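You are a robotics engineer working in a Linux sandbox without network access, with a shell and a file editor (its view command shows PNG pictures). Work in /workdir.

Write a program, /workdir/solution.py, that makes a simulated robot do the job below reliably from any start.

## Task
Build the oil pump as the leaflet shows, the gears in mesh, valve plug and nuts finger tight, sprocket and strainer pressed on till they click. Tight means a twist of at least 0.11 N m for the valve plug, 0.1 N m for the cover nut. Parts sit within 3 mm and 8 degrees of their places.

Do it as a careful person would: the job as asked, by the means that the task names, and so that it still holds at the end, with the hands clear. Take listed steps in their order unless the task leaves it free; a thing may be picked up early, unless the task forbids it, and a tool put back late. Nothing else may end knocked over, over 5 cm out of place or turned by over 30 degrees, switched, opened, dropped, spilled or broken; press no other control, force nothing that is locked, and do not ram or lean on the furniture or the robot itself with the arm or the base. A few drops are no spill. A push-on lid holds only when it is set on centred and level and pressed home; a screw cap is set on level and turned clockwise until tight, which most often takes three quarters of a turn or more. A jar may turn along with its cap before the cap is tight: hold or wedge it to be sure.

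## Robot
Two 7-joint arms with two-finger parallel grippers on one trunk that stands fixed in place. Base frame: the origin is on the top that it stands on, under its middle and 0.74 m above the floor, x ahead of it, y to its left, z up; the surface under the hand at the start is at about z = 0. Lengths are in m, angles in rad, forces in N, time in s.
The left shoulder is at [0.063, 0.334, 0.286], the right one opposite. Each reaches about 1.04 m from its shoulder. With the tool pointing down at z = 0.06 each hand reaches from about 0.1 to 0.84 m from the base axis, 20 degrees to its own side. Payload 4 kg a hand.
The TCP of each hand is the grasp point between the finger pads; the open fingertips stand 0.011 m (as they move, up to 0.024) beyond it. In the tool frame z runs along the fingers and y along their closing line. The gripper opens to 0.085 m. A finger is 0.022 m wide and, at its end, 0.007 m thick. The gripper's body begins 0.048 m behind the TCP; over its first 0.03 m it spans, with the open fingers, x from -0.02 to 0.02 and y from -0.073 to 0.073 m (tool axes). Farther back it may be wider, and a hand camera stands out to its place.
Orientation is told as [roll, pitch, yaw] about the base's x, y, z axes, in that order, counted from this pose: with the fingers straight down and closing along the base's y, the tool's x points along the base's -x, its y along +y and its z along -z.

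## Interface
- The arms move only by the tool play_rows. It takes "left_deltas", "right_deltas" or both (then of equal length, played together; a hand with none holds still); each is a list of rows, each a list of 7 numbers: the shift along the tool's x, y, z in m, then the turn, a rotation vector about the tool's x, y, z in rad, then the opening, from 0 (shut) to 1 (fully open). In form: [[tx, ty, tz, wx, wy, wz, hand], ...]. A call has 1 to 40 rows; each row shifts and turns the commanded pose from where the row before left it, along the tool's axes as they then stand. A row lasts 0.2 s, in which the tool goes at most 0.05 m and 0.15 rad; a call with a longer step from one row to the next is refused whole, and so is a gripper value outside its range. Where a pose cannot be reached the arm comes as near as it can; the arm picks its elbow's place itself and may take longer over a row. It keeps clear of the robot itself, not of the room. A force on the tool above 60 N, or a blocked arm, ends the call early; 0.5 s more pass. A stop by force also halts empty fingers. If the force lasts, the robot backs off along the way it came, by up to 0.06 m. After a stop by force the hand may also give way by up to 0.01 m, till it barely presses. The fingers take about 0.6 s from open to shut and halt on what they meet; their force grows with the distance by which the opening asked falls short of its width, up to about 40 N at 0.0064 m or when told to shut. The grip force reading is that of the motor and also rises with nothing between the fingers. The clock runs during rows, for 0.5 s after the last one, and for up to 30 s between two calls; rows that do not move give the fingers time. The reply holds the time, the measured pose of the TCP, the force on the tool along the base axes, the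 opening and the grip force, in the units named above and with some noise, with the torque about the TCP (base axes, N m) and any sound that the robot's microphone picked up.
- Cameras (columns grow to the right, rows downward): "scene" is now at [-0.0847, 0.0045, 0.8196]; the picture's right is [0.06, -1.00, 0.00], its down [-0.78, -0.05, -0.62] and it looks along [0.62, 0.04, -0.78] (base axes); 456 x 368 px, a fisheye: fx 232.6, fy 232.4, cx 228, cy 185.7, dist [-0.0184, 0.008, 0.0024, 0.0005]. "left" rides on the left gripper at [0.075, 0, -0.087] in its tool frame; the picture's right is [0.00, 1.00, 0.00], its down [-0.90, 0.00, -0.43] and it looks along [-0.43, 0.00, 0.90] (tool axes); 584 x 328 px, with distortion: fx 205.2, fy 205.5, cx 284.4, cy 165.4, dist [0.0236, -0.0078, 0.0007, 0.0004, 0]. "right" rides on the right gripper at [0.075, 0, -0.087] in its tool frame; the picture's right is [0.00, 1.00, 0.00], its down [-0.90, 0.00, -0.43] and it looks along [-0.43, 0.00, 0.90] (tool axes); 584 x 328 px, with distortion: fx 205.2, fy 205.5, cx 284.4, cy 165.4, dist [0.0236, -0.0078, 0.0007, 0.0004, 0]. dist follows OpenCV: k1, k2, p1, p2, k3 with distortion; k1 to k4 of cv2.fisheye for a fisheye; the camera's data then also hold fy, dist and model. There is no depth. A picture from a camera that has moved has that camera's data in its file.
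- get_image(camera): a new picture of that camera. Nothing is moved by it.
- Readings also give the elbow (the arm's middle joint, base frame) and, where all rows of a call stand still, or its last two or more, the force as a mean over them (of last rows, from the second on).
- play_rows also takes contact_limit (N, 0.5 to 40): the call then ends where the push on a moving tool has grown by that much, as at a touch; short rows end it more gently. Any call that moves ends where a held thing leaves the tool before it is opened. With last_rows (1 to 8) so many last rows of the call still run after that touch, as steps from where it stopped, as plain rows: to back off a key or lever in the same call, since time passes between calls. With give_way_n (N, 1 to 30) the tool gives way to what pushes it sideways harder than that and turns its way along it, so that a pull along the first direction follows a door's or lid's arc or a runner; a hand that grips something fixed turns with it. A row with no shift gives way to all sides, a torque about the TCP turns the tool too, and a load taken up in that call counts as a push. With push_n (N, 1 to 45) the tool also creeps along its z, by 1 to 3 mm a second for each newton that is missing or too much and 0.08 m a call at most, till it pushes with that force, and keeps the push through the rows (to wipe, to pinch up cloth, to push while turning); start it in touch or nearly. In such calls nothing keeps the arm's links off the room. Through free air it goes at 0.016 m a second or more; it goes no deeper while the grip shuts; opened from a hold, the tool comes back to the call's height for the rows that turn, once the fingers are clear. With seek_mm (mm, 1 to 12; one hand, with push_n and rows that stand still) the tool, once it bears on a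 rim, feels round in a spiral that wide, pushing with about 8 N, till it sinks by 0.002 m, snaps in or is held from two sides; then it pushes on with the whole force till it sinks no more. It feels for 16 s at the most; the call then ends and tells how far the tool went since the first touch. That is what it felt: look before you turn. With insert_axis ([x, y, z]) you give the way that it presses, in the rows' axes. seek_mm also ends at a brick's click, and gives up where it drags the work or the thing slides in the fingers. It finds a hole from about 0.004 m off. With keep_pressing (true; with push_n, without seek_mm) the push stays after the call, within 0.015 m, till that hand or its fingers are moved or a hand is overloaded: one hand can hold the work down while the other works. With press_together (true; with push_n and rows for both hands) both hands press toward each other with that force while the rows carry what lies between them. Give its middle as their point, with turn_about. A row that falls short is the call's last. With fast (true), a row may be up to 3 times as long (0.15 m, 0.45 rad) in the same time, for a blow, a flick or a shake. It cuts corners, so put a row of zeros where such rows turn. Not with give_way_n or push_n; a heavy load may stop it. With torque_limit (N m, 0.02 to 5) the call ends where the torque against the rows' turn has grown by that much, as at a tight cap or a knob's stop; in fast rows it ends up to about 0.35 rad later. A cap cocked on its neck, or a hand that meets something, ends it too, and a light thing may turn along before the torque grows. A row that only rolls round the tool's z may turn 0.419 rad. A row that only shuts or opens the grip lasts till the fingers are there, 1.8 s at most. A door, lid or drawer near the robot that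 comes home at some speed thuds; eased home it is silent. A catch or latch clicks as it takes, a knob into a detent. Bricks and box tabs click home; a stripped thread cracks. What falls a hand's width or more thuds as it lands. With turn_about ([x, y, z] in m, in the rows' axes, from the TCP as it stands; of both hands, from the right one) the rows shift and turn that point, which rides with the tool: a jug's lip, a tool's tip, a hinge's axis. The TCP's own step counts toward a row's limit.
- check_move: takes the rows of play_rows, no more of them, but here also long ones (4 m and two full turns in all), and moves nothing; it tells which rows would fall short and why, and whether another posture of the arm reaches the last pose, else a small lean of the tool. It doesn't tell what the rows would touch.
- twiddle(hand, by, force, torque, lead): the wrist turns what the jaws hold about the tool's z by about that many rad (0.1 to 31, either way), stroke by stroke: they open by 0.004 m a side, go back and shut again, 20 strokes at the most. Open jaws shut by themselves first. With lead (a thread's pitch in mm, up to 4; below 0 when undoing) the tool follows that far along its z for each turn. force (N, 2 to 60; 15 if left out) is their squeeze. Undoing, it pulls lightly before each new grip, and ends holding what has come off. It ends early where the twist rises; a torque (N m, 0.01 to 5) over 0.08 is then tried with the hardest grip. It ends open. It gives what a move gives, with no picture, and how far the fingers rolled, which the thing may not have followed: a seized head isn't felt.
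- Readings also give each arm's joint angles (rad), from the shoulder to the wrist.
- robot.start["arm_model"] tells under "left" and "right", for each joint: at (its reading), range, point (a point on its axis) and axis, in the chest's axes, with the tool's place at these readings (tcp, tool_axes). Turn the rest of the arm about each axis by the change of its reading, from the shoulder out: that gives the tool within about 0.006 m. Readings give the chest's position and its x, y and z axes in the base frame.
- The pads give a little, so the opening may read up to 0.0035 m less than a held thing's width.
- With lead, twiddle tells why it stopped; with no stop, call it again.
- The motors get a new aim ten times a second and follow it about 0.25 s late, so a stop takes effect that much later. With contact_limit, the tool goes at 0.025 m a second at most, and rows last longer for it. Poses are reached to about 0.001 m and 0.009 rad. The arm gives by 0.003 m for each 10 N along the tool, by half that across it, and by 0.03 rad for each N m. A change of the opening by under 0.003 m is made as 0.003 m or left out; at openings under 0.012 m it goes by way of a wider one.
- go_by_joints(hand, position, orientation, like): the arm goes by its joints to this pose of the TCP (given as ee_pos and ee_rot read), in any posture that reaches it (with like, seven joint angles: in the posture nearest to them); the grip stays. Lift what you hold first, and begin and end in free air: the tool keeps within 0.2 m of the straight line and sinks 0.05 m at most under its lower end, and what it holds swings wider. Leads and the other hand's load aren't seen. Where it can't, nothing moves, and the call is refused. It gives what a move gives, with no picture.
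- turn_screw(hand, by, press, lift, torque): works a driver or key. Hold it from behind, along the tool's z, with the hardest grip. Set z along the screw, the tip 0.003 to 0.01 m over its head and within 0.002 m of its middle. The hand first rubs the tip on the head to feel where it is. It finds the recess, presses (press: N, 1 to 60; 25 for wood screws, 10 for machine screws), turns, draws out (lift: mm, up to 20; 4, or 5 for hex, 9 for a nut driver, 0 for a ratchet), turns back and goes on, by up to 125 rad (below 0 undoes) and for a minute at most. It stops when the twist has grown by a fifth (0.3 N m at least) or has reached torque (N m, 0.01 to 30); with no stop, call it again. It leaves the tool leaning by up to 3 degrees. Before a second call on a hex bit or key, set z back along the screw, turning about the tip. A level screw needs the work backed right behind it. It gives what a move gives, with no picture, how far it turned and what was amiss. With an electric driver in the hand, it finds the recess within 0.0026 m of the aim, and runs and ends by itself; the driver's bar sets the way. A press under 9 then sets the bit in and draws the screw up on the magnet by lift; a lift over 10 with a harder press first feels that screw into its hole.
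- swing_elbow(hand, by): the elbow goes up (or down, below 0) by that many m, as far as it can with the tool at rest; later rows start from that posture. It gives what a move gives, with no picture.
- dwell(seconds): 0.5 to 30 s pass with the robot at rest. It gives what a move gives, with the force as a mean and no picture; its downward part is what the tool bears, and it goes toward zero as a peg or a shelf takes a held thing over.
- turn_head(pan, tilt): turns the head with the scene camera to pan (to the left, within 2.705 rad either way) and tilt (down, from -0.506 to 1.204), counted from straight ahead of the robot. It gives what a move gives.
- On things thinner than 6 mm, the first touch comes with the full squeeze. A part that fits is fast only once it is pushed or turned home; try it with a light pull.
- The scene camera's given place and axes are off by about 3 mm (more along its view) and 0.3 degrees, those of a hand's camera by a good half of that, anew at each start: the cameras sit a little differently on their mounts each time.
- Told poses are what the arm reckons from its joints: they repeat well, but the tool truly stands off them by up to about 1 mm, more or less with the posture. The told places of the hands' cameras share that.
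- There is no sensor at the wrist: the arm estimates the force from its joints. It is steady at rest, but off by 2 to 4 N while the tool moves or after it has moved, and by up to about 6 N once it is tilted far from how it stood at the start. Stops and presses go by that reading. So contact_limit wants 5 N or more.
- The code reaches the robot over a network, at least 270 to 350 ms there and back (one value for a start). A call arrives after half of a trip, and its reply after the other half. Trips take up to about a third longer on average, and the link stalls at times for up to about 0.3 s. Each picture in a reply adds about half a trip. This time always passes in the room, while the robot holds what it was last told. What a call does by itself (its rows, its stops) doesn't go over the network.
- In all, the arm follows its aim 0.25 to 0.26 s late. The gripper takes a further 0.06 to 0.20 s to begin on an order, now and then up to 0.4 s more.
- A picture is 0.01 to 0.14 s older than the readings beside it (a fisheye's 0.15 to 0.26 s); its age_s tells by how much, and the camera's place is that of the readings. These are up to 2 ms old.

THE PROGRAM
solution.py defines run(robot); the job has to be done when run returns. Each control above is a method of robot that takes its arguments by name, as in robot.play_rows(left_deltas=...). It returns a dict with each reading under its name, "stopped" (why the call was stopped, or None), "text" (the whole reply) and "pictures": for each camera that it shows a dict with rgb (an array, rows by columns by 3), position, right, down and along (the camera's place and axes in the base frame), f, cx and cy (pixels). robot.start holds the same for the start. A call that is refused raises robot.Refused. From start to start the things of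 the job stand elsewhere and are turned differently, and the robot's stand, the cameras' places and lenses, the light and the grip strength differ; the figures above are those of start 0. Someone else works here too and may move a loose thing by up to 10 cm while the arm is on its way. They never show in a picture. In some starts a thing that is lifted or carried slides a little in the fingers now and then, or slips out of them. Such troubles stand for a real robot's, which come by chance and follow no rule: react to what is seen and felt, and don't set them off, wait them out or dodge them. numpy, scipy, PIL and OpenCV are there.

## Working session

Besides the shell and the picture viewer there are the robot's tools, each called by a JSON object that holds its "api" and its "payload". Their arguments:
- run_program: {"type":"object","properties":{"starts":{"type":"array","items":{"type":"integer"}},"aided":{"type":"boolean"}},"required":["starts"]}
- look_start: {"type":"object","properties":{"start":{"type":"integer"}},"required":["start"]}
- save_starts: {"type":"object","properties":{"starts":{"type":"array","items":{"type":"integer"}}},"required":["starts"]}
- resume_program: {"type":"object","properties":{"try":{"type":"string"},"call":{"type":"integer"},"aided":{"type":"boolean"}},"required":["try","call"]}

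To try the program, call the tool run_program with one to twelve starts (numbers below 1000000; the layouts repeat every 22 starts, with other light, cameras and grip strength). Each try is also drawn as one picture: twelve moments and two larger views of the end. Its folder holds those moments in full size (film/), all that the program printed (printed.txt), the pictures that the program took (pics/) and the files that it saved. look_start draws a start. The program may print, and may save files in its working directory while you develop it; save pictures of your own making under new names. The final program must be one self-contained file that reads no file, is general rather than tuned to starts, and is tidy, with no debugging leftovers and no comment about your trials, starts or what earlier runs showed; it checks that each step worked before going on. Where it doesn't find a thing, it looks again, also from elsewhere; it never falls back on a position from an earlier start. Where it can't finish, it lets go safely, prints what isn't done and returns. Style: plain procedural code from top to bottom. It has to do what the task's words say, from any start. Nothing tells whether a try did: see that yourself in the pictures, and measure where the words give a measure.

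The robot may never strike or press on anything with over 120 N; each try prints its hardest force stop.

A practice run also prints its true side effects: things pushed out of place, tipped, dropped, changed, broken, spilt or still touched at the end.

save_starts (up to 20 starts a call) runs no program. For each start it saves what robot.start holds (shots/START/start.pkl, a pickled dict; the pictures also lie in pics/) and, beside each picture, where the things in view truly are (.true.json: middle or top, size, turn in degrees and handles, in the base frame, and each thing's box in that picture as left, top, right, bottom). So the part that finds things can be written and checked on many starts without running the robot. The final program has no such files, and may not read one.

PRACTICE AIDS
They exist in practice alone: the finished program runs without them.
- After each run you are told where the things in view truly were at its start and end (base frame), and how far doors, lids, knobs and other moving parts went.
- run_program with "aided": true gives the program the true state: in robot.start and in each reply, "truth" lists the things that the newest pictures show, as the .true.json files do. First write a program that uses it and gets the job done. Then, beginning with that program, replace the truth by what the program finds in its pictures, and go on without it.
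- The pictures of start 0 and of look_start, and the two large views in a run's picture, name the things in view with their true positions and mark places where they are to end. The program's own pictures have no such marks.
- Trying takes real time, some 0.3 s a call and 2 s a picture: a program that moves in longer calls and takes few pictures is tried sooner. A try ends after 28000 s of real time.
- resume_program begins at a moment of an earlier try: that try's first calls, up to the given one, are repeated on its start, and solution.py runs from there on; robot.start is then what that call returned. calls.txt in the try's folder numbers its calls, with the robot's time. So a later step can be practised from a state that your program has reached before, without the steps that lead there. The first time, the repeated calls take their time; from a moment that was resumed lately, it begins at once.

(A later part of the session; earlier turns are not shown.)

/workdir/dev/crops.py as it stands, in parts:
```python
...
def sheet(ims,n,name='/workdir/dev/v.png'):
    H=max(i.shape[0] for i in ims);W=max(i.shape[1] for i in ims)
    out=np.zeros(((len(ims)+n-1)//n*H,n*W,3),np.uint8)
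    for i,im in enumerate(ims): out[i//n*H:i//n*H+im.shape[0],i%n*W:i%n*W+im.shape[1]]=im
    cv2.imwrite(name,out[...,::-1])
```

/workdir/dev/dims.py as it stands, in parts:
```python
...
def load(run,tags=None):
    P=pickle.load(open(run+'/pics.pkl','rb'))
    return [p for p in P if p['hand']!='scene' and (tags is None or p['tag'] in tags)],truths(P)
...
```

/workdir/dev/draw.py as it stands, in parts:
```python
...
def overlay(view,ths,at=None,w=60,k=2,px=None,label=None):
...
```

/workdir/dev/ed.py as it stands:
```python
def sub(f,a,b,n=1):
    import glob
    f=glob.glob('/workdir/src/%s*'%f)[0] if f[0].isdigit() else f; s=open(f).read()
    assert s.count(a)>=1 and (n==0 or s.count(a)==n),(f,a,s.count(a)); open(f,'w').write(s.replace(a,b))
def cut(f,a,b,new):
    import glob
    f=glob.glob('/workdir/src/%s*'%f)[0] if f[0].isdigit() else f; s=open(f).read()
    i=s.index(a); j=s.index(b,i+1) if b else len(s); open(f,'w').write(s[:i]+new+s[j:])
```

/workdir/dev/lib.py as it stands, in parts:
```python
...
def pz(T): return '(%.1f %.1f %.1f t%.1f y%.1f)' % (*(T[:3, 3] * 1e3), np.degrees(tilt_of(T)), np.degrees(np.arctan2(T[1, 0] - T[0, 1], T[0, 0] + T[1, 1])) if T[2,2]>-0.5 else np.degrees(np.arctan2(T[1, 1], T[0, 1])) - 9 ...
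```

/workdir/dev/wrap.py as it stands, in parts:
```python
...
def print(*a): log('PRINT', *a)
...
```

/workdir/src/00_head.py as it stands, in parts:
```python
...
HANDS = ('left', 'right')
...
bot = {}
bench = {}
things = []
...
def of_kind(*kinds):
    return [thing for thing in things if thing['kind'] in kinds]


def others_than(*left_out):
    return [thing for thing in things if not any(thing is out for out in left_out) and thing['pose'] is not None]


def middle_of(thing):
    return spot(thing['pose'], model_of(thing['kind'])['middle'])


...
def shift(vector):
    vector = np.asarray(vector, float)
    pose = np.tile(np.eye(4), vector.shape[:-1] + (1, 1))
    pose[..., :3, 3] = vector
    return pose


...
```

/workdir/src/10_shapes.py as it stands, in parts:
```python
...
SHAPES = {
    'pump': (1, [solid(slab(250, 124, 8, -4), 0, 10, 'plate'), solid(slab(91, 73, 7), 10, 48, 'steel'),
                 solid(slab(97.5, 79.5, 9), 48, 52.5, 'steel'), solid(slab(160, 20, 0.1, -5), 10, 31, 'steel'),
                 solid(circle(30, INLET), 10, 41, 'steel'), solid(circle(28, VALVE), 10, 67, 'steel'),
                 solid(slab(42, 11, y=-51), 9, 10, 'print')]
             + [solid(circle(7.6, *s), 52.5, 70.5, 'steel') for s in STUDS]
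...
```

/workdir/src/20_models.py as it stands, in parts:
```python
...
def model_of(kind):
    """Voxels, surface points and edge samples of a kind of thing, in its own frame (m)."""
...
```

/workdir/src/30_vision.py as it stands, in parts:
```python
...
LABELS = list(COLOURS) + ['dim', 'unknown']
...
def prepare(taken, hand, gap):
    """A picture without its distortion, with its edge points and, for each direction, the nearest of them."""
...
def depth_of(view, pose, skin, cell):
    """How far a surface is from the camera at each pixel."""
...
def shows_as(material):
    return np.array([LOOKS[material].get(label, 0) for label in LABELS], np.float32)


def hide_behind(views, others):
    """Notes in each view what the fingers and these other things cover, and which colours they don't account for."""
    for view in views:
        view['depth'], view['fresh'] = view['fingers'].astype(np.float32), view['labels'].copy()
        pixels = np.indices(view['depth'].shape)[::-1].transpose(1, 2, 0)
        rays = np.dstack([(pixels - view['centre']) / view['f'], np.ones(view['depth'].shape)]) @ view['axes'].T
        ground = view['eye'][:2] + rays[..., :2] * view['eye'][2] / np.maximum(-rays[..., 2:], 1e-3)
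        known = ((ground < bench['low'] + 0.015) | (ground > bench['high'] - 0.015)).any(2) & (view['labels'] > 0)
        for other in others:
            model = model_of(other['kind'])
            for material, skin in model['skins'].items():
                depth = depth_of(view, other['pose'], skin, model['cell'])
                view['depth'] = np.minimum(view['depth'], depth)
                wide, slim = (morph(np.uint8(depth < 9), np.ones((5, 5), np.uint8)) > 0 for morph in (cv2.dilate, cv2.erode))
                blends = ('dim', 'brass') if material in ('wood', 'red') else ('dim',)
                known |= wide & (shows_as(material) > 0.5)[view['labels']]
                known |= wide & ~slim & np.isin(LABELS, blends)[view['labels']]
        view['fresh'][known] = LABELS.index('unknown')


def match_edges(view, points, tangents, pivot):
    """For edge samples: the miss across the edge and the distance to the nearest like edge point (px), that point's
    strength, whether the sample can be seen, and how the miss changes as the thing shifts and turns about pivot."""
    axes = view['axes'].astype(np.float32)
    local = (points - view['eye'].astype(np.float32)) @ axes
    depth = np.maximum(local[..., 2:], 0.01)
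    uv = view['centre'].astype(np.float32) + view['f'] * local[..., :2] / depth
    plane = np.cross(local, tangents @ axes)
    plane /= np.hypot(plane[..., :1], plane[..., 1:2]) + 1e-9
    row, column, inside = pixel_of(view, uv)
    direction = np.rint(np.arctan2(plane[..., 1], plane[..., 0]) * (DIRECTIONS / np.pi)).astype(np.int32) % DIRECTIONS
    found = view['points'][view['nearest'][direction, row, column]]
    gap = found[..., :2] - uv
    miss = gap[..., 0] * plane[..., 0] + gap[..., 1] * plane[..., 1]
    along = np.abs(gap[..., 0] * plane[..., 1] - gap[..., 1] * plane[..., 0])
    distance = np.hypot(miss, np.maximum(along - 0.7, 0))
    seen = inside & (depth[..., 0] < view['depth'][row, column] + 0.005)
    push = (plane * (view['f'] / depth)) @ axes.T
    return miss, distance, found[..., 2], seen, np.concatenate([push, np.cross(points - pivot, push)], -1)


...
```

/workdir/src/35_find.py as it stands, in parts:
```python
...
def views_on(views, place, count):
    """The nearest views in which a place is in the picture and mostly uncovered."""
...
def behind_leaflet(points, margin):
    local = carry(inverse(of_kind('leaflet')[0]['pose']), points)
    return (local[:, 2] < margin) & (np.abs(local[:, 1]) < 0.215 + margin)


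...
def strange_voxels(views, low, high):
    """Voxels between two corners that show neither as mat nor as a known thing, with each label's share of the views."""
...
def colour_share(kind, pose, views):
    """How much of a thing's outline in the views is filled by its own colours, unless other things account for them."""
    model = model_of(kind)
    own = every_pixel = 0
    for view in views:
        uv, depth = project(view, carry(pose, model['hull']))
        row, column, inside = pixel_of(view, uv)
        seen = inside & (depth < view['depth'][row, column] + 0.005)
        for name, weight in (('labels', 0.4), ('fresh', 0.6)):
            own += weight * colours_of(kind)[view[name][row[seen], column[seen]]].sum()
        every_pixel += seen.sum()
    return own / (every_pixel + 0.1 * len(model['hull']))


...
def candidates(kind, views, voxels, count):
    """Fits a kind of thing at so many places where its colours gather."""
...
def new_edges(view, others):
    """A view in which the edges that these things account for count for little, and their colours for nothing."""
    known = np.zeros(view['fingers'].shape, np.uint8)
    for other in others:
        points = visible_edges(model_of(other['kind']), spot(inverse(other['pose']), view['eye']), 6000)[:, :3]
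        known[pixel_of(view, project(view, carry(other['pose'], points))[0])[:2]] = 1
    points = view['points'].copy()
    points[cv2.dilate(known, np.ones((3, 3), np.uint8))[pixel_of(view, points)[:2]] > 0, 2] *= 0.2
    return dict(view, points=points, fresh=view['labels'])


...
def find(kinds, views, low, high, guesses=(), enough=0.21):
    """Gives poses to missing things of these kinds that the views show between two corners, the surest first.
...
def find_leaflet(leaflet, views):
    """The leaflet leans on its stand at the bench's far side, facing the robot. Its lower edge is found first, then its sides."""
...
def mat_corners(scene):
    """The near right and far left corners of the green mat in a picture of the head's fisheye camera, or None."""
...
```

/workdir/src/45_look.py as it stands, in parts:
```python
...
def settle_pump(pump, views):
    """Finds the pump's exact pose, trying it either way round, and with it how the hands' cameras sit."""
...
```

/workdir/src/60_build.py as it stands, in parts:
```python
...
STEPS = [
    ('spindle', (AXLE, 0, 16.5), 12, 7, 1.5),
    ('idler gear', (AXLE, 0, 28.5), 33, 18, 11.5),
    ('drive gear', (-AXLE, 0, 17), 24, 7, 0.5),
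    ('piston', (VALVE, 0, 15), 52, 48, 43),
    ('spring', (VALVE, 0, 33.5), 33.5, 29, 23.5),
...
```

```bash
cd /workdir; ls runs/035_start202; ls runs/035_start202/pics | wc -l; ls runs/035_start202/pics | head -8; head -30 runs/035_start202/calls.txt | cut -c1-200; ls runs/035_start202/film
```

```text
calls.txt
film
film.png
pics
printed.txt
solution.py
558
000_left.json
000_left.png
000_right.json
000_right.png
000_scene.json
000_scene.png
007_scene.json
007_scene.png
1 7.7 s go_by_joints
2 15.6 s go_by_joints
3 17.1 s turn_head
4 18.5 s dwell
5 18.8 s get_image
6 24.4 s go_by_joints
7 24.7 s get_image
8 27.4 s play_rows
9 27.8 s get_image
10 29.6 s play_rows
11 30.0 s get_image
12 31.9 s play_rows
13 32.3 s get_image
14 34.1 s play_rows
15 34.4 s get_image
16 36.4 s play_rows
17 36.7 s get_image
18 40.6 s go_by_joints
19 48.6 s go_by_joints
20 48.9 s get_image
21 50.8 s play_rows
22 51.1 s get_image
23 53.2 s play_rows
24 53.5 s get_image
25 55.5 s play_rows
26 55.9 s get_image
27 59.0 s go_by_joints
28 59.4 s get_image
29 61.3 s play_rows
30 61.6 s get_image
00_0s.png
01_56s.png
02_108s.png
03_244s.png
04_380s.png
05_591s.png
06_858s.png
07_1063s.png
08_1309s.png
09_1782s.png
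10_2270s.png
11_2719s.png
```

View /workdir/runs/035_start202/film.png

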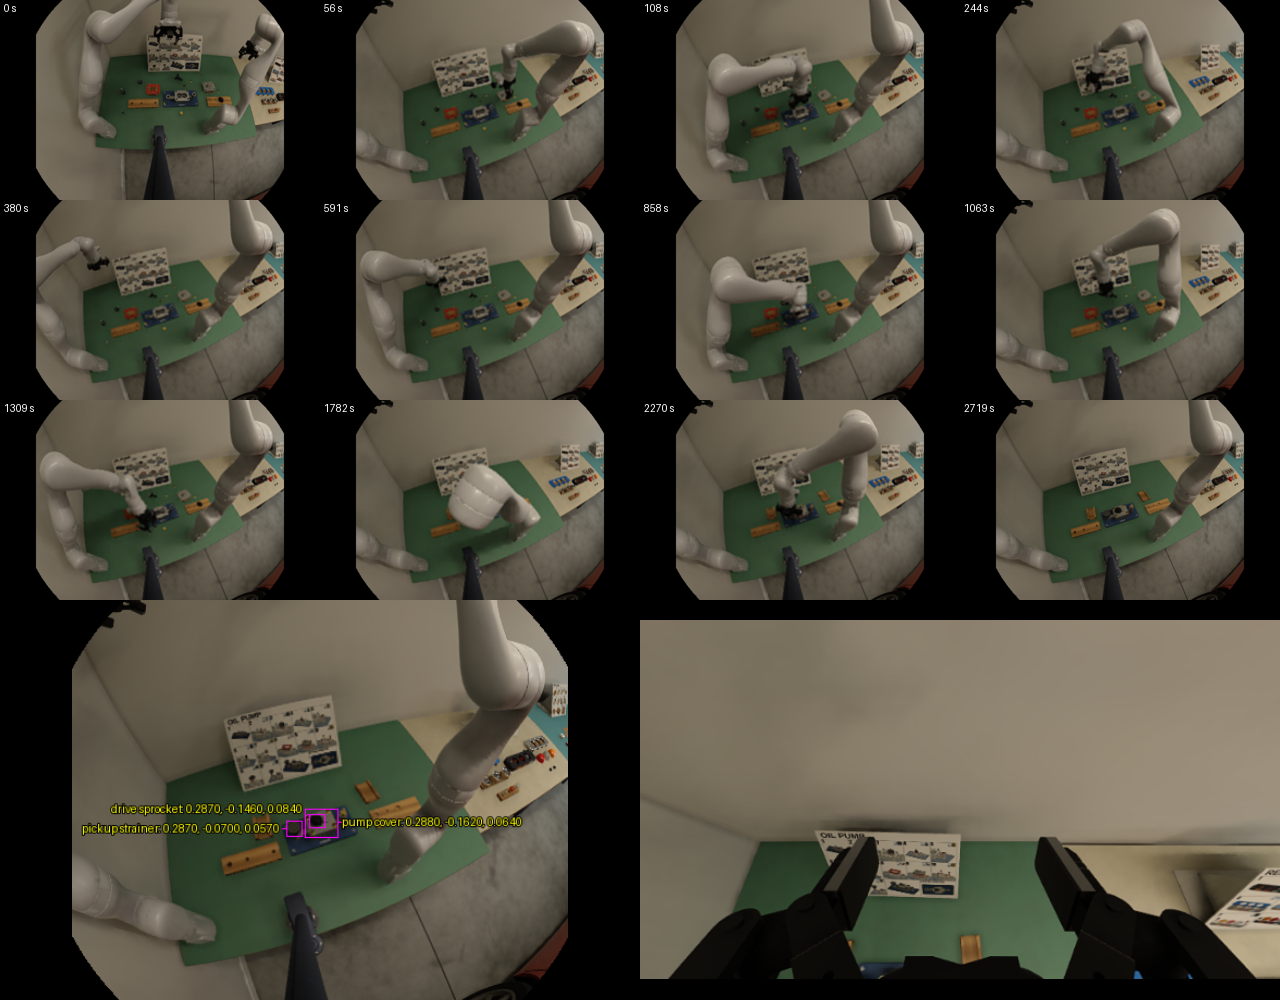

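```bash
cd /workdir; cat dev/mont.py; awk '$2>150 && $2<900 {printf "%s:%s%s ", $1, substr($4,1,1), ($4=="get_image"?"@"int($2):"")}' runs/035_start202/calls.txt; echo; ls runs/035_start202/pics | grep png | head -110 | tr '\n' ' '; cat dev/lib.py
```

```text
import sys,cv2,numpy as np
n=int(sys.argv[1]); ims=[cv2.imread(f) for f in sys.argv[2:]]
rows=[ims[i:i+n] for i in range(0,len(ims),n)]
W=max(sum(i.shape[1] for i in r) for r in rows); out=np.zeros((sum(max(i.shape[0] for i in r) for r in rows),W,3),np.uint8); y=0
for r in rows:
    x=0
    for i in r: out[y:y+i.shape[0],x:x+i.shape[1]]=i; x+=i.shape[1]
    y+=max(i.shape[0] for i in r)
cv2.imwrite('/workdir/dev/v.png',out)
52:p 53:p 54:g 55:g 56:p 57:g@169 58:p 59:p 60:p 61:p 62:g 63:p 64:p 65:g@181 66:p 67:g 68:p 69:g@189 70:p 71:g 72:p 73:g@197 74:p 75:p 76:g 77:p 78:g@214 79:p 80:p 81:p 82:p 83:p 84:p 85:g 86:p 87:p 88:g@234 89:p 90:g@236 91:p 92:g 93:p 94:g@242 95:p 96:g 97:g 98:p 99:g@253 100:p 101:g 102:g@258 103:p 104:g 105:p 106:g@266 107:p 108:g 109:p 110:g@274 111:p 112:g 113:p 114:g@289 115:p 116:g 117:p 118:g@297 119:p 120:g 121:p 122:g@305 123:g 124:g@309 125:g 126:g@317 127:p 128:g 129:p 130:g@327 131:p 132:g 133:g 134:p 135:g@343 136:p 137:g 138:p 139:g@352 140:g@354 141:p 142:g 143:p 144:g@362 145:p 146:g@364 147:p 148:g@367 149:p 150:g 151:p 152:g@375 153:p 154:g 155:p 156:g@382 157:p 158:g 159:p 160:g@389 161:p 162:g 163:p 164:g@394 165:p 166:g 167:p 168:g@401 169:p 170:g 171:g@407 172:g 173:g@411 174:g 175:g@418 176:g 177:g 178:g 179:p 180:g@433 181:p 182:g 183:p 184:g@439 185:p 186:g 187:g 188:p 189:g@457 190:p 191:g 192:g 193:g 194:p 195:g@481 196:p 197:g 198:g 199:p 200:g@498 201:p 202:g 203:p 204:g@505 205:p 206:g@508 207:p 208:g 209:p 210:g@517 211:p 212:g@519 213:p 214:g@522 215:p 216:g 217:p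 218:g@530 219:p 220:g 221:p 222:g@539 223:p 224:g@542 225:p 226:g 227:p 228:g@551 229:g 230:p 231:g@561 232:p 233:g@565 234:p 235:g 236:g 237:p 238:g@582 239:p 240:g 241:p 242:g@591 243:g 244:g@600 245:p 246:g@603 247:p 248:g@605 249:p 250:g@607 251:p 252:g@609 253:p 254:g@612 255:g 256:g 257:g@624 258:p 259:g@626 260:p 261:g@628 262:p 263:g@631 264:g 265:g@634 266:p 267:g@636 268:g 269:g@642 270:p 271:g@644 272:g 273:p 274:g@652 275:p 276:p 277:g@659 278:p 279:p 280:p 281:g@664 282:p 283:p 284:g 285:p 286:g@675 287:p 288:p 289:p 290:p 291:p 292:p 293:g@684 294:p 295:g@687 296:g 297:g@690 298:p 299:g@694 300:p 301:g@697 302:p 303:g@700 304:p 305:p 306:g 307:p 308:g@710 309:p 310:p 311:p 312:g@715 313:p 314:g@717 315:p 316:g@720 317:p 318:g 319:g 320:p 321:g@734 322:p 323:g@737 324:p 325:g@740 326:p 327:p 328:g 329:p 330:g@750 331:p 332:p 333:p 334:g@756 335:p 336:p 337:g 338:p 339:g@764 340:p 341:p 342:p 343:p 344:p 345:p 346:g@775 347:p 348:g@777 349:p 350:g@780 351:g 352:g@784 353:g 354:g@789 355:p 356:g@792 357:p 358:g 359:g 360:p 361:g@808 362:p 363:p 364:p 365:g@813 366:p 367:p 368:g 369:p 370:g@824 371:p 372:p 373:p 374:p 375:p 376:p 377:g@834 378:p 379:g@837 380:p 381:g@839 382:g 383:g 384:p 385:g@850 386:p 387:g@852 388:p 389:g 390:p 391:g@858 392:p 393:p 394:g 395:p 396:g@870 397:p 398:p 399:p 400:g@875 401:p 402:p 403:p 404:p 405:g@882 406:g 407:g@886 408:g 409:g@891 410:g 411:p 412:g@898 
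000_left.png 000_right.png 000_scene.png 007_scene.png 010_left.png 012_left.png 015_left.png 017_left.png 019_left.png 022_left.png 026_right.png 028_right.png 030_right.png 033_right.png 035_right.png 038_right.png 041_right.png 044_right.png 047_right.png 052_left.png 055_left.png 058_left.png 061_left.png 063_left.png 068_left.png 076_right.png 085_right.png 090_right.png 094_right.png 1003_right.png 1013_right.png 1015_right.png 1017_right.png 101_right.png 1021_left.png 1023_left.png 1025_left.png 1030_left.png 1034_left.png 1039_left.png 1050_left.png 1052_left.png 1054_left.png 112_right.png 114_right.png 118_right.png 124_left.png 128_left.png 132_left.png 137_left.png 142_left.png 146_left.png 151_left.png 153_left.png 155_left.png 160_left.png 166_left.png 170_left.png 171_left.png 176_left.png 178_left.png 180_left.png 184_left.png 189_left.png 193_left.png 197_left.png 202_left.png 205_left.png 207_left.png 209_left.png 215_right.png 219_right.png 225_right.png 232_left.png 237_left.png 242_left.png 244_left.png 248_left.png 250_left.png 252_left.png 257_left.png 261_left.png 263_left.png 267_left.png 271_left.png 273_left.png 278_left.png 283_left.png 285_left.png 287_left.png 289_left.png 291_left.png 293_left.png 295_left.png 299_right.png 301_right.png 303_right.png 305_right.png 307_right.png 309_right.png 311_right.png 313_right.png 316_right.png 320_right.png 324_right.png 329_right.png 336_right.png 338_right.png 340_right.png 343_right.png import glob,pickle,sys,time,json
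sys.path.insert(0,'/workdir/dev')
for _f in sorted(glob.glob('/workdir/src/*.py')): exec(compile(open(_f).read(),_f,'exec'))
np.set_printoptions(precision=4,suppress=True,linewidth=180)
exec(open('/workdir/dev/draw.py').read())
RUNS=sorted(glob.glob('/workdir/runs/011_*'))+['/workdir/runs/010_start15']
bot['mount']={h:np.zeros(6) for h in HANDS}
def tool_from(r,h): return shift(r[h+'_ee_pos'])@turned(Rotation.from_euler('xyz',r[h+'_ee_rot']).as_rotvec())@DOWNWARD
bot['bias']={h:[np.zeros(3)] for h in HANDS}; bot['doubted']=[]
CAMS,PUMPS=pickle.load(open('/workdir/dev/cams.pkl','rb'))
def dataset(run):
    P=pickle.load(open(run+'/pics.pkl','rb')); bot['mount']={h:CAMS[run,h].copy() for h in HANDS}; V=[]
    for p in P:
        if p['hand']=='scene': continue
        v=prepare(p,p['hand'],p['read'][p['hand']+'_finger_gap']); v['tag']=p['tag']; V.append(v)
    R,t=PUMPS[RUNS.index(run)]; T=shift(t); T[:3,:3]=R
    return V,truths(P),T,P
def load_state(run,n=0):
    S=pickle.load(open('%s/state_%d.pkl'%(run,n),'rb')); things[:]=S['things']; bench.update(S['bench']); bot.update(S['bot']); return S
def load_view(run,n):
    p=pickle.load(open('%s/pk/%04d.pkl'%(run,n),'rb')); p['rgb']=cv2.imdecode(p['rgb'],1); h=p['hand']
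    v=prepare(p,h,p['read'][h+'_finger_gap']); v['truth']=p['truth']; v['read']=p['read']; return v
def pics_of(run): return sorted(int(f[-8:-4]) for f in glob.glob(run+'/pk/*.pkl'))
def pz(T): return '(%.1f %.1f %.1f t%.1f y%.1f)' % (*(T[:3, 3] * 1e3), np.degrees(tilt_of(T)), np.degrees(np.arctan2(T[1, 0] - T[0, 1], T[0, 0] + T[1, 1])) if T[2,2]>-0.5 else np.degrees(np.arctan2(T[1, 1], T[0, 1])) - 90)
```

```bash
cd /workdir/runs/035_start202/pics; cat > /workdir/dev/mlab.py <<'E'
# labelled montage: mlab.py cols scale dir n1 n2 ...
import sys,cv2,glob,numpy as np
n=int(sys.argv[1]); s=float(sys.argv[2]); d=sys.argv[3]; ims=[]
for k in sys.argv[4:]:
    f=glob.glob('%s/pics/%03d_*.png'%(d,int(k)))[0]; im=cv2.resize(cv2.imread(f),None,fx=s,fy=s,interpolation=cv2.INTER_AREA if s<1 else cv2.INTER_CUBIC)
    cv2.putText(im,f.split('/')[-1][:-4],(4,14),0,0.5,(0,255,255),1); ims.append(im)
while len(ims)%n: ims.append(np.zeros_like(ims[0]))
cv2.imwrite('/workdir/dev/v.png',np.vstack([np.hstack(ims[i:i+n]) for i in range(0,len(ims),n)]))
E
python3 /workdir/dev/mlab.py 3 0.8 .. 52 55 58 61 63 68 76 85 90 94 101 112 114 118 124; ls | grep png | sort -n | sed -n 95,150p | tr '\n' ' '
```

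```text
338_right.png 340_right.png 343_right.png 345_right.png 347_right.png 352_right.png 356_right.png 358_right.png 360_right.png 366_left.png 368_left.png 370_left.png 375_left.png 379_left.png 384_left.png 392_left.png 394_left.png 396_left.png 398_left.png 400_left.png 402_left.png 407_right.png 411_right.png 417_right.png 424_right.png 426_right.png 428_right.png 432_left.png 434_left.png 439_left.png 444_left.png 448_left.png 453_left.png 455_left.png 457_left.png 460_left.png 462_left.png 467_left.png 469_left.png 471_left.png 473_left.png 478_left.png 482_left.png 485_left.png 496_right.png 498_right.png 500_right.png 503_right.png 505_right.png 507_right.png 509_right.png 511_right.png 513_right.png 517_left.png 519_left.png 522_left.png 
```

View /workdir/dev/v.png

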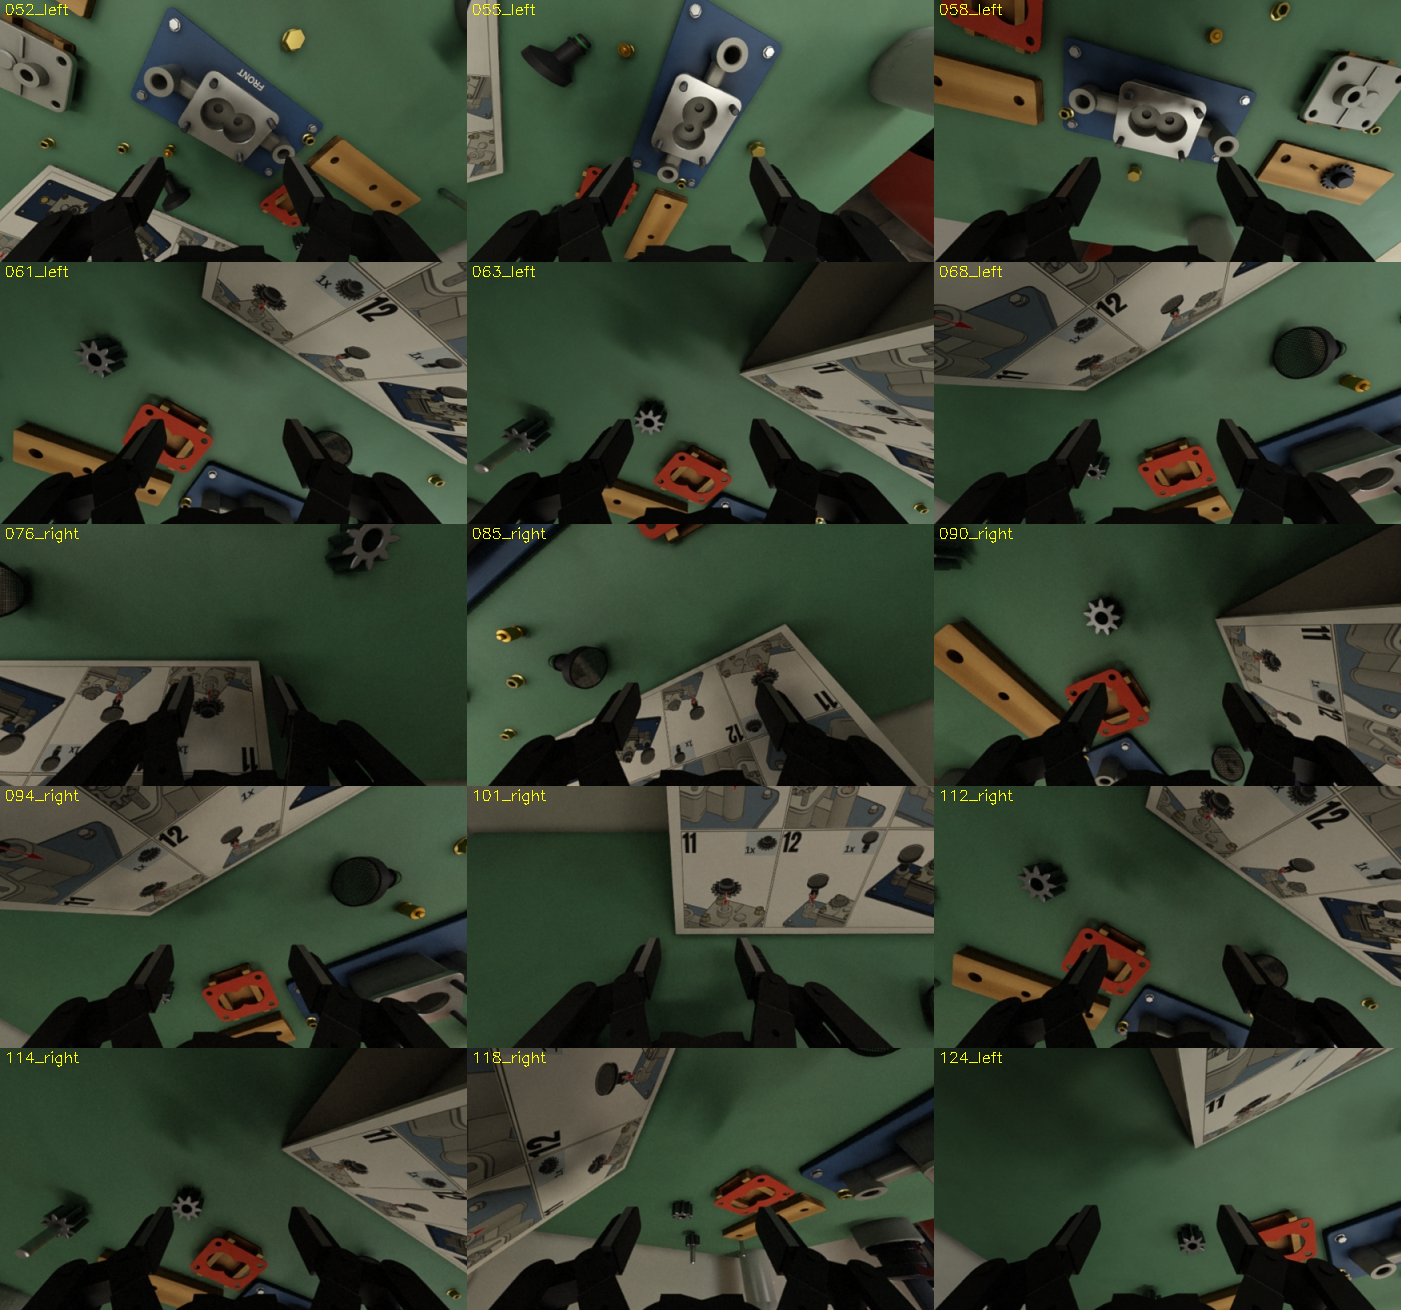

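```bash
cd /workdir; cat runs/035_start202/pics/010_left.json | head -50 | tr -d ' \n'; echo; cat dev/t29.py; cat dev/draw.py
```

```text
{"position":[0.2996,0.2128,0.2734],"right":[-1.0,0.001,-0.0023],"down":[-0.0001,0.901,0.4338],"along":[0.0025,0.4338,-0.901],"f":205.2,"cx":284.4,"cy":165.4,"fy":205.5,"dist":[0.0236,-0.0078,0.0007,0.0004,0],"model":"radial","age_s":0.034}
exec(open('/workdir/dev/lib.py').read())
import os
for run in sorted(glob.glob(sys.argv[1])):
    if not os.path.exists(run+'/state_0.pkl'): continue
    S=load_state(run); old=[dict(t) for t in things]
    V=[load_view(run,n) for n in pics_of(run)[1:] if n<=S['calls']]
    for t in things:
        if not t['fixed']: t['pose']=None
    t0=time.time(); find(SHAPES,V,bench['low'],bench['high'])
    msg=[]
    for a,b,tag in ((old,things,'lost'),(things,old,'new')):
        for t in a:
            if t['pose'] is not None and not t['fixed'] and not any(u['kind']==t['kind'] and u['pose'] is not None and np.linalg.norm(middle_of(u)-middle_of(t))<0.004 for u in b):
                msg.append('%s %s%s s%.2f'%(tag,t['kind'],pz(t['pose']),t['score']))
    print(run[-12:],'%.0fs'%(time.time()-t0),msg,'weak',[(t['kind'],round(float(t['score']),2)) for t in things if t['kind'] in HOLDS and t['pose'] is not None and t['score']<0.36],'none',[t['kind'] for t in things if t['pose'] is None],flush=True)
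NAMES={'idler spindle':'spindle','relief piston':'piston','relief spring':'spring','valve plug':'plug','red gasket':'gasket','pump cover':'cover','cover nut':'nut','drive sprocket':'sprocket','pickup strainer':'strainer','cover rest':'rest','gasket rest':'rest'}
def truths(P):
    out={}
    for p in P:
        for t in p['truth'] or []: out[t['name'],tuple(t['centre'])]=dict(t,kind=NAMES.get(t['name'],t['name']))
    return [t for t in out.values() if t['kind'] in SHAPES]
def overlay(view,ths,at=None,w=60,k=2,px=None,label=None):
    im=(255*(view["rgb"]/255.)**0.65).astype(np.uint8)
    if at is None: x0=y0=0
    else:
        c=project(view,np.array(at))[0].clip(-999,999); x0,y0=int(c[0])-w,int(c[1])-w
        im=cv2.warpAffine(im,np.float32([[1,0,-x0],[0,1,-y0]]),(2*w,2*w))
    if px: k=px/im.shape[1]
    im=cv2.resize(im,None,fx=k,fy=k,interpolation=cv2.INTER_CUBIC)
    for t in ths:
        m=model_of(t['kind']); e=visible_edges(m,spot(inverse(t['pose']),view['eye']),1000 if t['kind']=='pump' else 200)
        uv=(project(view,carry(t['pose'],e[:,:3]))[0]-[x0,y0]+0.5)*k-0.5
        for u,v in uv:
            if abs(u)<5000 and abs(v)<5000: cv2.circle(im,(int(u*16),int(v*16)),10,(0,255,255) if t['kind']=='pump' else (255,0,255),-1,cv2.LINE_AA,4)
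    if label: cv2.putText(im,label,(4,14),0,0.45,(255,255,0),1,cv2.LINE_AA)
    return im
def sheet(ims,n,name='/workdir/dev/v.png'):
    H=max(i.shape[0] for i in ims);W=max(i.shape[1] for i in ims)
    out=np.zeros(((len(ims)+n-1)//n*H,n*W,3),np.uint8)
    for i,im in enumerate(ims): out[i//n*H:i//n*H+im.shape[0],i%n*W:i%n*W+im.shape[1]]=im
    cv2.imwrite(name,out[...,::-1])
```

```bash
cd /workdir; cat >> dev/lib.py <<'E'

def raw_pic(run,n):
    f=glob.glob('%s/pics/%03d_*.png'%(run,n))[0]; p=json.load(open(f[:-3]+'json')); p['rgb']=cv2.imread(f)[...,::-1].copy(); p['position']=np.array(p['position'])
    p['hand']=f[:-4].split('_')[-1]; return p
def raw_view(run,n,gap=0.085):
    p=raw_pic(run,n); v=prepare(p,p['hand'],gap); v['n']=n; return v
def raw_numbers(run): return sorted({int(f.split('/')[-1].split('_')[0]) for f in glob.glob(run+'/pics/*.png')})
def fresh_things():
    bot['mat']=np.float32([85,112,84]); bot['mount']={h:np.zeros(6) for h in HANDS}; bot['doubted']=[]
    things[:] = [dict(kind='column', pose=shift(foot), fixed=True) for foot in ([0, 0, 0], [0.06, 0.332, 0], [0.06, -0.332, 0])]
    for kind in ['pump', 'leaflet', 'gear block', 'valve block', 'rest', 'rest'] + [step[0] for step in STEPS]:
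        things.append(dict(kind=kind, pose=None, fixed=kind in ('pump', 'leaflet'), fast=False, doubts=0))
E
cat > dev/t34.py <<'E'
exec(open('/workdir/dev/lib.py').read())
run='runs/035_start202'; fresh_things(); N=raw_numbers(run)
bench['low'],bench['high']=mat_corners(raw_pic(run,7)); print(bench)
V=[raw_view(run,n) for n in N if 7<n<=38]; print([v['n'] for v in V])
L=of_kind('leaflet')[0]; find_leaflet(L,V); print(pz(L['pose']),L['score'], np.degrees(np.arctan2(L['pose'][1,0],L['pose'][0,0])))
pump=of_kind('pump')[0]; find(['pump'],V,bench['low'],bench['high'],enough=0.15)
V+=[raw_view(run,n) for n in N if 38<n<=58]
settle_pump(pump,V); find(SHAPES,V,bench['low'],bench['high'])
for t in things[3:]: print(t['kind'],t['pose'] is not None and (pz(t['pose']),round(float(t['score']),2)))
sheet([overlay(v,[t for t in others_than() if t['kind'] in('leaflet','spindle')],k=0.8,label=str(v['n'])) for v in V[:12]],3)
E
python3 dev/t34.py
```

```text
{'low': array([-0.05 , -0.755]), 'high': array([0.735, 0.43 ])}
[10, 12, 15, 17, 19, 22, 26, 28, 30, 33, 35, 38]
(615.2 -141.9 134.0 t60.0 y-0.0) 0.28442935412664444 -0.044557893815362334
pump ('(287.0 -161.6 0.0 t0.0 y-90.1)', 0.54)
leaflet ('(615.2 -141.9 134.0 t60.0 y-0.0)', 0.28)
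gear block ('(257.4 104.8 0.0 t0.0 y90.1)', 0.76)
valve block ('(251.2 -459.3 0.0 t0.0 y89.2)', 0.7)
rest ('(372.4 34.9 0.0 t0.0 y84.9)', 0.24)
rest False
spindle ('(617.4 75.2 5.9 t89.9 y-72.8)', 0.6)
idler gear ('(435.8 134.5 0.0 t0.0 y13.6)', 0.6)
drive gear ('(346.6 254.5 0.0 t0.0 y24.1)', 0.56)
piston ('(393.7 -199.5 -1.0 t0.0 y11.7)', 0.56)
spring ('(150.6 -495.1 -0.5 t0.0 y-22.5)', 0.61)
plug ('(174.3 -149.9 -0.5 t0.0 y13.7)', 0.59)
gasket ('(366.5 35.5 16.2 t0.2 y84.9)', 0.74)
cover ('(376.0 -390.1 16.3 t0.3 y-85.4)', 0.54)
nut ('(343.1 -473.2 0.0 t0.0 y29.5)', 0.6)
nut ('(254.4 -39.4 10.7 t0.0 y11.4)', 0.57)
nut ('(436.5 -262.0 0.0 t0.0 y-0.7)', 0.56)
nut ('(493.4 -362.1 0.0 t0.0 y21.5)', 0.53)
sprocket ('(259.5 -469.1 12.7 t0.0 y-1.0)', 0.45)
strainer ('(440.8 -189.7 7.5 t71.2 y-17.3)', 0.47)
```

View /workdir/dev/v.png

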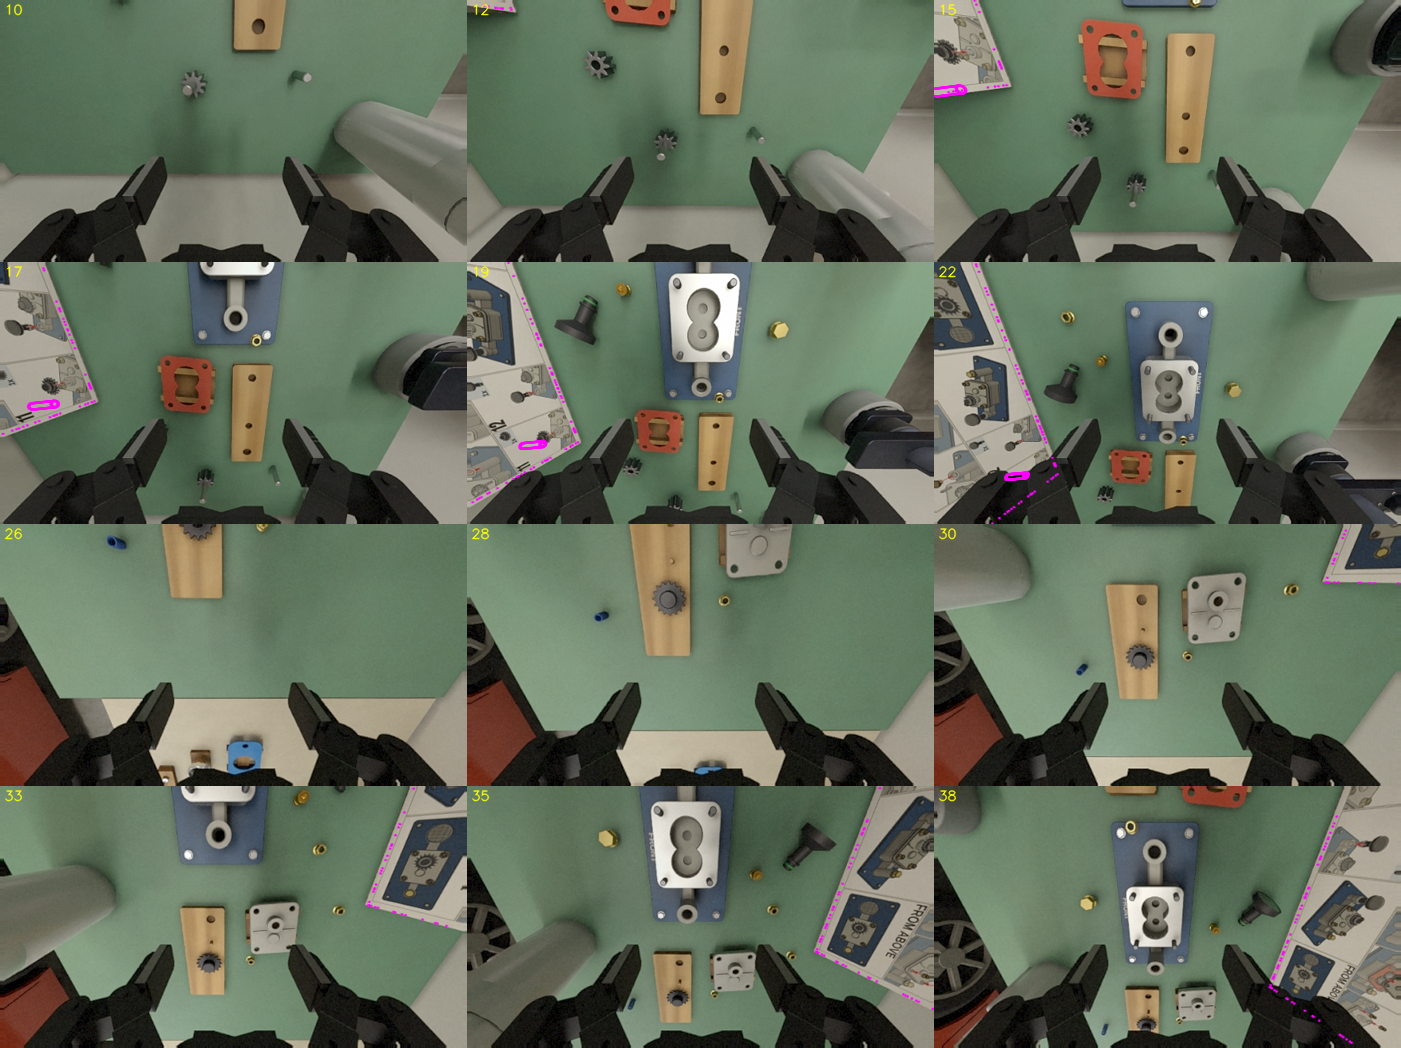

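```bash
cd /workdir; cat > dev/t35.py <<'E'
# replay the close looks of 035_start202 at the leaflet's corner
exec(open('/workdir/dev/lib.py').read())
run='runs/035_start202'; fresh_things(); N=raw_numbers(run)
bench['low'],bench['high']=mat_corners(raw_pic(run,7))
V=[raw_view(run,n) for n in N if 7<n<=38]
L=of_kind('leaflet')[0]; find_leaflet(L,V)
pump=of_kind('pump')[0]; find(['pump'],V,bench['low'],bench['high'],enough=0.15)
V+=[raw_view(run,n) for n in N if 38<n<=58]
settle_pump(pump,V); find(SHAPES,V,bench['low'],bench['high'])
S=of_kind('spindle')[0]; print('survey',S['pose'] is not None and (pz(S['pose']),S['score']))
S['pose']=None; hide_behind(V,others_than())
vox=strange_voxels(V,bench['low'],bench['high'])
print([(pz(g['pose']),round(float(g['score']),2)) for g in candidates('spindle',V,vox,8)])
for ns in ((61,63,68),(85,90,94),(112,114,118),(124,128,132),(137,142,146),(151,153,155),(160,166,170),(176,178,180),(184,189,193),(205,207,209),(215,219,225),(232,237,242),(248,250,252),(257,261,263),(267,271,273),(278,283,285)):
    W=[raw_view(run,n) for n in ns]; hide_behind(W,others_than())
    vox=strange_voxels(W,np.array([0.45,-0.1]),np.array([0.735,0.2]))
    print(ns,[(pz(g['pose']),round(float(g['score']),2)) for g in sorted(candidates('spindle',W,vox,4),key=lambda g:-g['score'])[:2]])
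E
python3 dev/t35.py
```

```text
survey ('(617.4 75.2 5.9 t89.9 y-72.8)', np.float64(0.6000462732538667))
[('(192.9 244.2 -0.5 t0.0 y5.5)', 0.57), ('(397.2 -340.6 8.7 t82.0 y165.9)', 0.27), ('(397.1 -340.1 9.2 t81.8 y-126.2)', 0.26), ('(302.5 -82.5 14.2 t51.1 y-61.6)', 0.14), ('(328.7 -159.9 23.6 t24.6 y43.5)', 0.13), ('(343.0 -126.7 16.9 t89.6 y18.2)', 0.11), ('(286.3 -84.1 38.9 t90.0 y53.6)', 0.14), ('(414.8 -345.4 0.4 t60.3 y162.5)', 0.2)]
(61, 63, 68) [('(607.2 155.5 5.9 t89.6 y-131.0)', 0.49), ('(577.2 74.4 -2.7 t45.5 y-21.8)', 0.21)]
(85, 90, 94) [('(632.0 69.1 5.4 t20.0 y-14.7)', 0.38), ('(577.0 76.3 7.0 t59.1 y3.7)', 0.31)]
(112, 114, 118) [('(573.3 78.3 6.1 t36.3 y30.1)', 0.29), ('(573.9 78.7 7.1 t27.6 y13.1)', 0.23)]
(124, 128, 132) [('(670.3 69.0 3.8 t40.8 y158.4)', 0.38), ('(662.5 76.5 5.9 t89.7 y179.9)', 0.24)]
(137, 142, 146) [('(494.3 -112.6 37.6 t89.5 y28.2)', 0.38), ('(555.3 71.8 5.1 t33.9 y-14.3)', 0.2)]
(151, 153, 155) [('(645.0 71.4 4.1 t89.5 y171.6)', 0.36), ('(653.8 71.2 3.9 t88.8 y-22.8)', 0.35)]
(160, 166, 170) [('(622.0 78.8 5.9 t90.0 y-141.5)', 0.26), ('(623.5 78.7 5.9 t89.6 y-126.2)', 0.25)]
(176, 178, 180) [('(610.3 73.1 3.1 t88.0 y5.0)', 0.38), ('(693.1 70.9 4.2 t89.8 y-24.9)', 0.37)]
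(184, 189, 193) [('(637.1 76.8 5.9 t89.8 y-166.0)', 0.34), ('(617.4 77.6 5.9 t89.6 y163.7)', 0.32)]
(205, 207, 209) [('(677.2 73.4 7.4 t61.0 y-14.6)', 0.45), ('(681.1 67.2 1.6 t45.2 y31.9)', 0.45)]
(215, 219, 225) [('(583.7 77.8 5.9 t89.9 y162.5)', 0.26), ('(583.8 77.8 5.9 t89.7 y162.5)', 0.25)]
(232, 237, 242) [('(611.3 79.1 5.9 t89.5 y179.9)', 0.26), ('(597.9 79.4 5.9 t89.9 y159.5)', 0.22)]
(248, 250, 252) [('(662.6 70.0 3.3 t87.7 y179.6)', 0.29), ('(556.8 77.6 9.9 t30.2 y11.2)', 0.27)]
(257, 261, 263) [('(650.0 71.9 3.8 t88.4 y22.4)', 0.34), ('(558.3 78.9 7.6 t30.0 y22.0)', 0.26)]
(267, 271, 273) [('(631.8 77.1 2.2 t89.0 y-174.1)', 0.27), ('(631.2 75.6 2.8 t89.4 y-96.7)', 0.27)]
(278, 283, 285) [('(643.5 74.1 6.7 t87.8 y176.8)', 0.57), ('(651.0 73.9 3.6 t82.1 y16.4)', 0.45)]
```

```bash
cd /workdir; grep -n "'fresh'\|fresh=\|\['labels'\]" src/*.py | cut -c1-170; python3 - <<'E'
exec(open('dev/ed.py').read())
cut('30','def hide_behind','def match_edges','''def hide_behind(views, others):
    """Notes in each view what the fingers and these other things cover. Its plain labels leave out the backdrop (what lies
    off the mat, the leaflet, the robot), its fresh ones also the colours that the other things account for."""
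    for view in views:
        view['depth'] = view['fingers'].astype(np.float32)
        pixels = np.indices(view['depth'].shape)[::-1].reshape(2, -1).T
        rays = np.c_[(pixels - view['centre']) / view['f'], np.ones(len(pixels))] @ view['axes'].T
        ground = (view['eye'] + rays * view['eye'][2] / np.maximum(-rays[:, 2:], 1e-3)) * [1, 1, 0]
        off_mat = ((ground[:, :2] < bench['low'] + 0.015) | (ground[:, :2] > bench['high'] - 0.015)).any(1)
        backdrop = (off_mat | behind_leaflet(ground, 0.002)).reshape(view['depth'].shape) & (view['labels'] > 0)
        known = np.zeros_like(backdrop)
        for other in others:
            model = model_of(other['kind'])
            for material, skin in model['skins'].items():
                depth = depth_of(view, other['pose'], skin, model['cell'])
                view['depth'] = np.minimum(view['depth'], depth)
                wide, slim = (morph(np.uint8(depth < 9), np.ones((5, 5), np.uint8)) > 0 for morph in (cv2.dilate, cv2.erode))
                blends = ('dim', 'brass') if material in ('wood', 'red') else ('dim',)
                explained = backdrop if material == 'paper' else known
                explained |= wide & (shows_as(material) > 0.5)[view['labels']]
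                explained |= wide & ~slim & np.isin(LABELS, blends)[view['labels']]
        view['plain'] = np.where(backdrop, np.uint8(LABELS.index('unknown')), view['labels'])
        view['fresh'] = np.where(known, np.uint8(LABELS.index('unknown')), view['plain'])


''')
sub('35',"for name, weight in (('labels', 0.4), ('fresh', 0.6)):","for name, weight in (('plain', 0.4), ('fresh', 0.6)):")
sub('35',"fresh=view['labels'])","fresh=view['plain'])")
E
python3 dev/t35.py
```

```text
src/30_vision.py:116:        view['depth'], view['fresh'] = view['fingers'].astype(np.float32), view['labels'].copy()
src/30_vision.py:120:        known = ((ground < bench['low'] + 0.015) | (ground > bench['high'] - 0.015)).any(2) & (view['labels'] > 0)
src/30_vision.py:128:                known |= wide & (shows_as(material) > 0.5)[view['labels']]
src/30_vision.py:129:                known |= wide & ~slim & np.isin(LABELS, blends)[view['labels']]
src/30_vision.py:130:        view['fresh'][known] = LABELS.index('unknown')
src/35_find.py:79:        counts[seen, view['fresh'][row[seen], column[seen]]] += 1
src/35_find.py:94:        for name, weight in (('labels', 0.4), ('fresh', 0.6)):
src/35_find.py:223:    return dict(view, points=points, fresh=view['labels'])
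src/35_find.py:328:        right += (inside & ((view['labels'][row, column] == LABELS.index('mat')) == beside)).sum(1)
survey ('(192.9 244.2 -0.5 t0.0 y5.5)', np.float64(0.5654801665788616))
[('(192.9 244.2 -0.5 t0.0 y5.5)', 0.57), ('(397.2 -340.6 8.7 t82.0 y165.9)', 0.27), ('(397.1 -340.1 9.2 t81.8 y-126.2)', 0.26), ('(302.5 -82.5 14.2 t51.1 y-61.6)', 0.14), ('(328.7 -159.9 23.6 t24.6 y43.5)', 0.13), ('(343.0 -126.7 16.9 t89.6 y18.2)', 0.11), ('(286.3 -84.1 38.9 t90.0 y53.6)', 0.14), ('(414.8 -345.4 0.4 t60.3 y162.5)', 0.2)]
(61, 63, 68) [('(598.6 167.5 -3.8 t40.9 y-37.5)', 0.52), ('(600.3 173.3 -7.5 t31.1 y39.6)', 0.5)]
(85, 90, 94) [('(571.4 75.0 3.7 t59.4 y2.6)', 0.18), ('(608.6 170.8 5.9 t89.7 y-72.1)', 0.13)]
(112, 114, 118) [('(567.6 78.8 5.9 t89.7 y-0.8)', 0.23), ('(612.4 77.2 5.9 t89.7 y176.7)', 0.22)]
(124, 128, 132) [('(440.5 154.2 -0.8 t43.1 y78.0)', 0.12), ('(549.1 80.0 5.9 t89.6 y-67.6)', 0.1)]
(137, 142, 146) [('(494.3 -112.6 37.6 t89.5 y28.2)', 0.38), ('(494.8 -108.7 -0.5 t0.0 y43.4)', 0.19)]
(151, 153, 155) [('(574.9 79.2 5.9 t89.9 y-7.0)', 0.17), ('(558.6 79.8 5.9 t90.0 y137.2)', 0.17)]
(160, 166, 170) [('(488.3 -129.9 -0.5 t0.0 y-52.6)', 0.22), ('(623.8 78.7 5.9 t89.8 y171.4)', 0.16)]
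(176, 178, 180) [('(487.4 -143.6 12.8 t23.6 y122.0)', 0.24), ('(412.9 73.2 11.8 t61.8 y-13.5)', 0.22)]
(184, 189, 193) [('(572.5 78.1 5.9 t89.8 y163.6)', 0.17), ('(545.0 35.0 26.6 t56.8 y124.6)', 0.1)]
(205, 207, 209) [('(435.3 135.2 7.9 t0.0 y25.6)', 0.16), ('(555.2 71.5 1.1 t28.3 y-4.7)', 0.12)]
(215, 219, 225) [('(628.2 77.1 5.9 t89.7 y144.8)', 0.11), ('(486.3 -135.9 13.4 t75.7 y49.3)', 0.04)]
(232, 237, 242) [('(485.0 -122.9 -0.5 t0.0 y19.4)', 0.25), ('(490.8 -113.0 10.7 t89.7 y-45.1)', 0.14)]
(248, 250, 252) [('(416.8 61.5 10.8 t66.1 y-6.9)', 0.25), ('(415.6 73.4 13.8 t59.5 y-17.3)', 0.22)]
(257, 261, 263) [('(490.3 -126.7 -0.5 t0.0 y-19.2)', 0.17), ('(428.6 85.3 11.3 t46.0 y-8.2)', 0.14)]
(267, 271, 273) [('(564.8 78.5 5.9 t89.7 y129.1)', 0.16), ('(538.0 20.7 -21.6 t66.1 y54.4)', 0.03)]
(278, 283, 285) [('(497.5 -112.1 -0.5 t0.0 y66.4)', 0.18), ('(564.7 78.0 1.3 t87.2 y-137.0)', 0.16)]
```

```bash
cd /workdir; cat > dev/t36.py <<'E'
exec(open('/workdir/dev/t35.py').read().split("for ns in")[0])
ims=[]
for ns in ((61,63,68),(137,142,146)):
    W=[raw_view(run,n) for n in ns]; hide_behind(W,others_than())
    vox=strange_voxels(W,np.array([0.45,-0.1]),np.array([0.735,0.2]))
    g=max(candidates('spindle',W,vox,4),key=lambda g:g['score']); print(len(views_on(W,middle_of(g),5)))
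    ims+=[overlay(v,[g],k=0.8,label=str(v['n'])) for v in W]
sheet(ims,3)
E
python3 dev/t36.py | tail -2
```

```text
1
1
```

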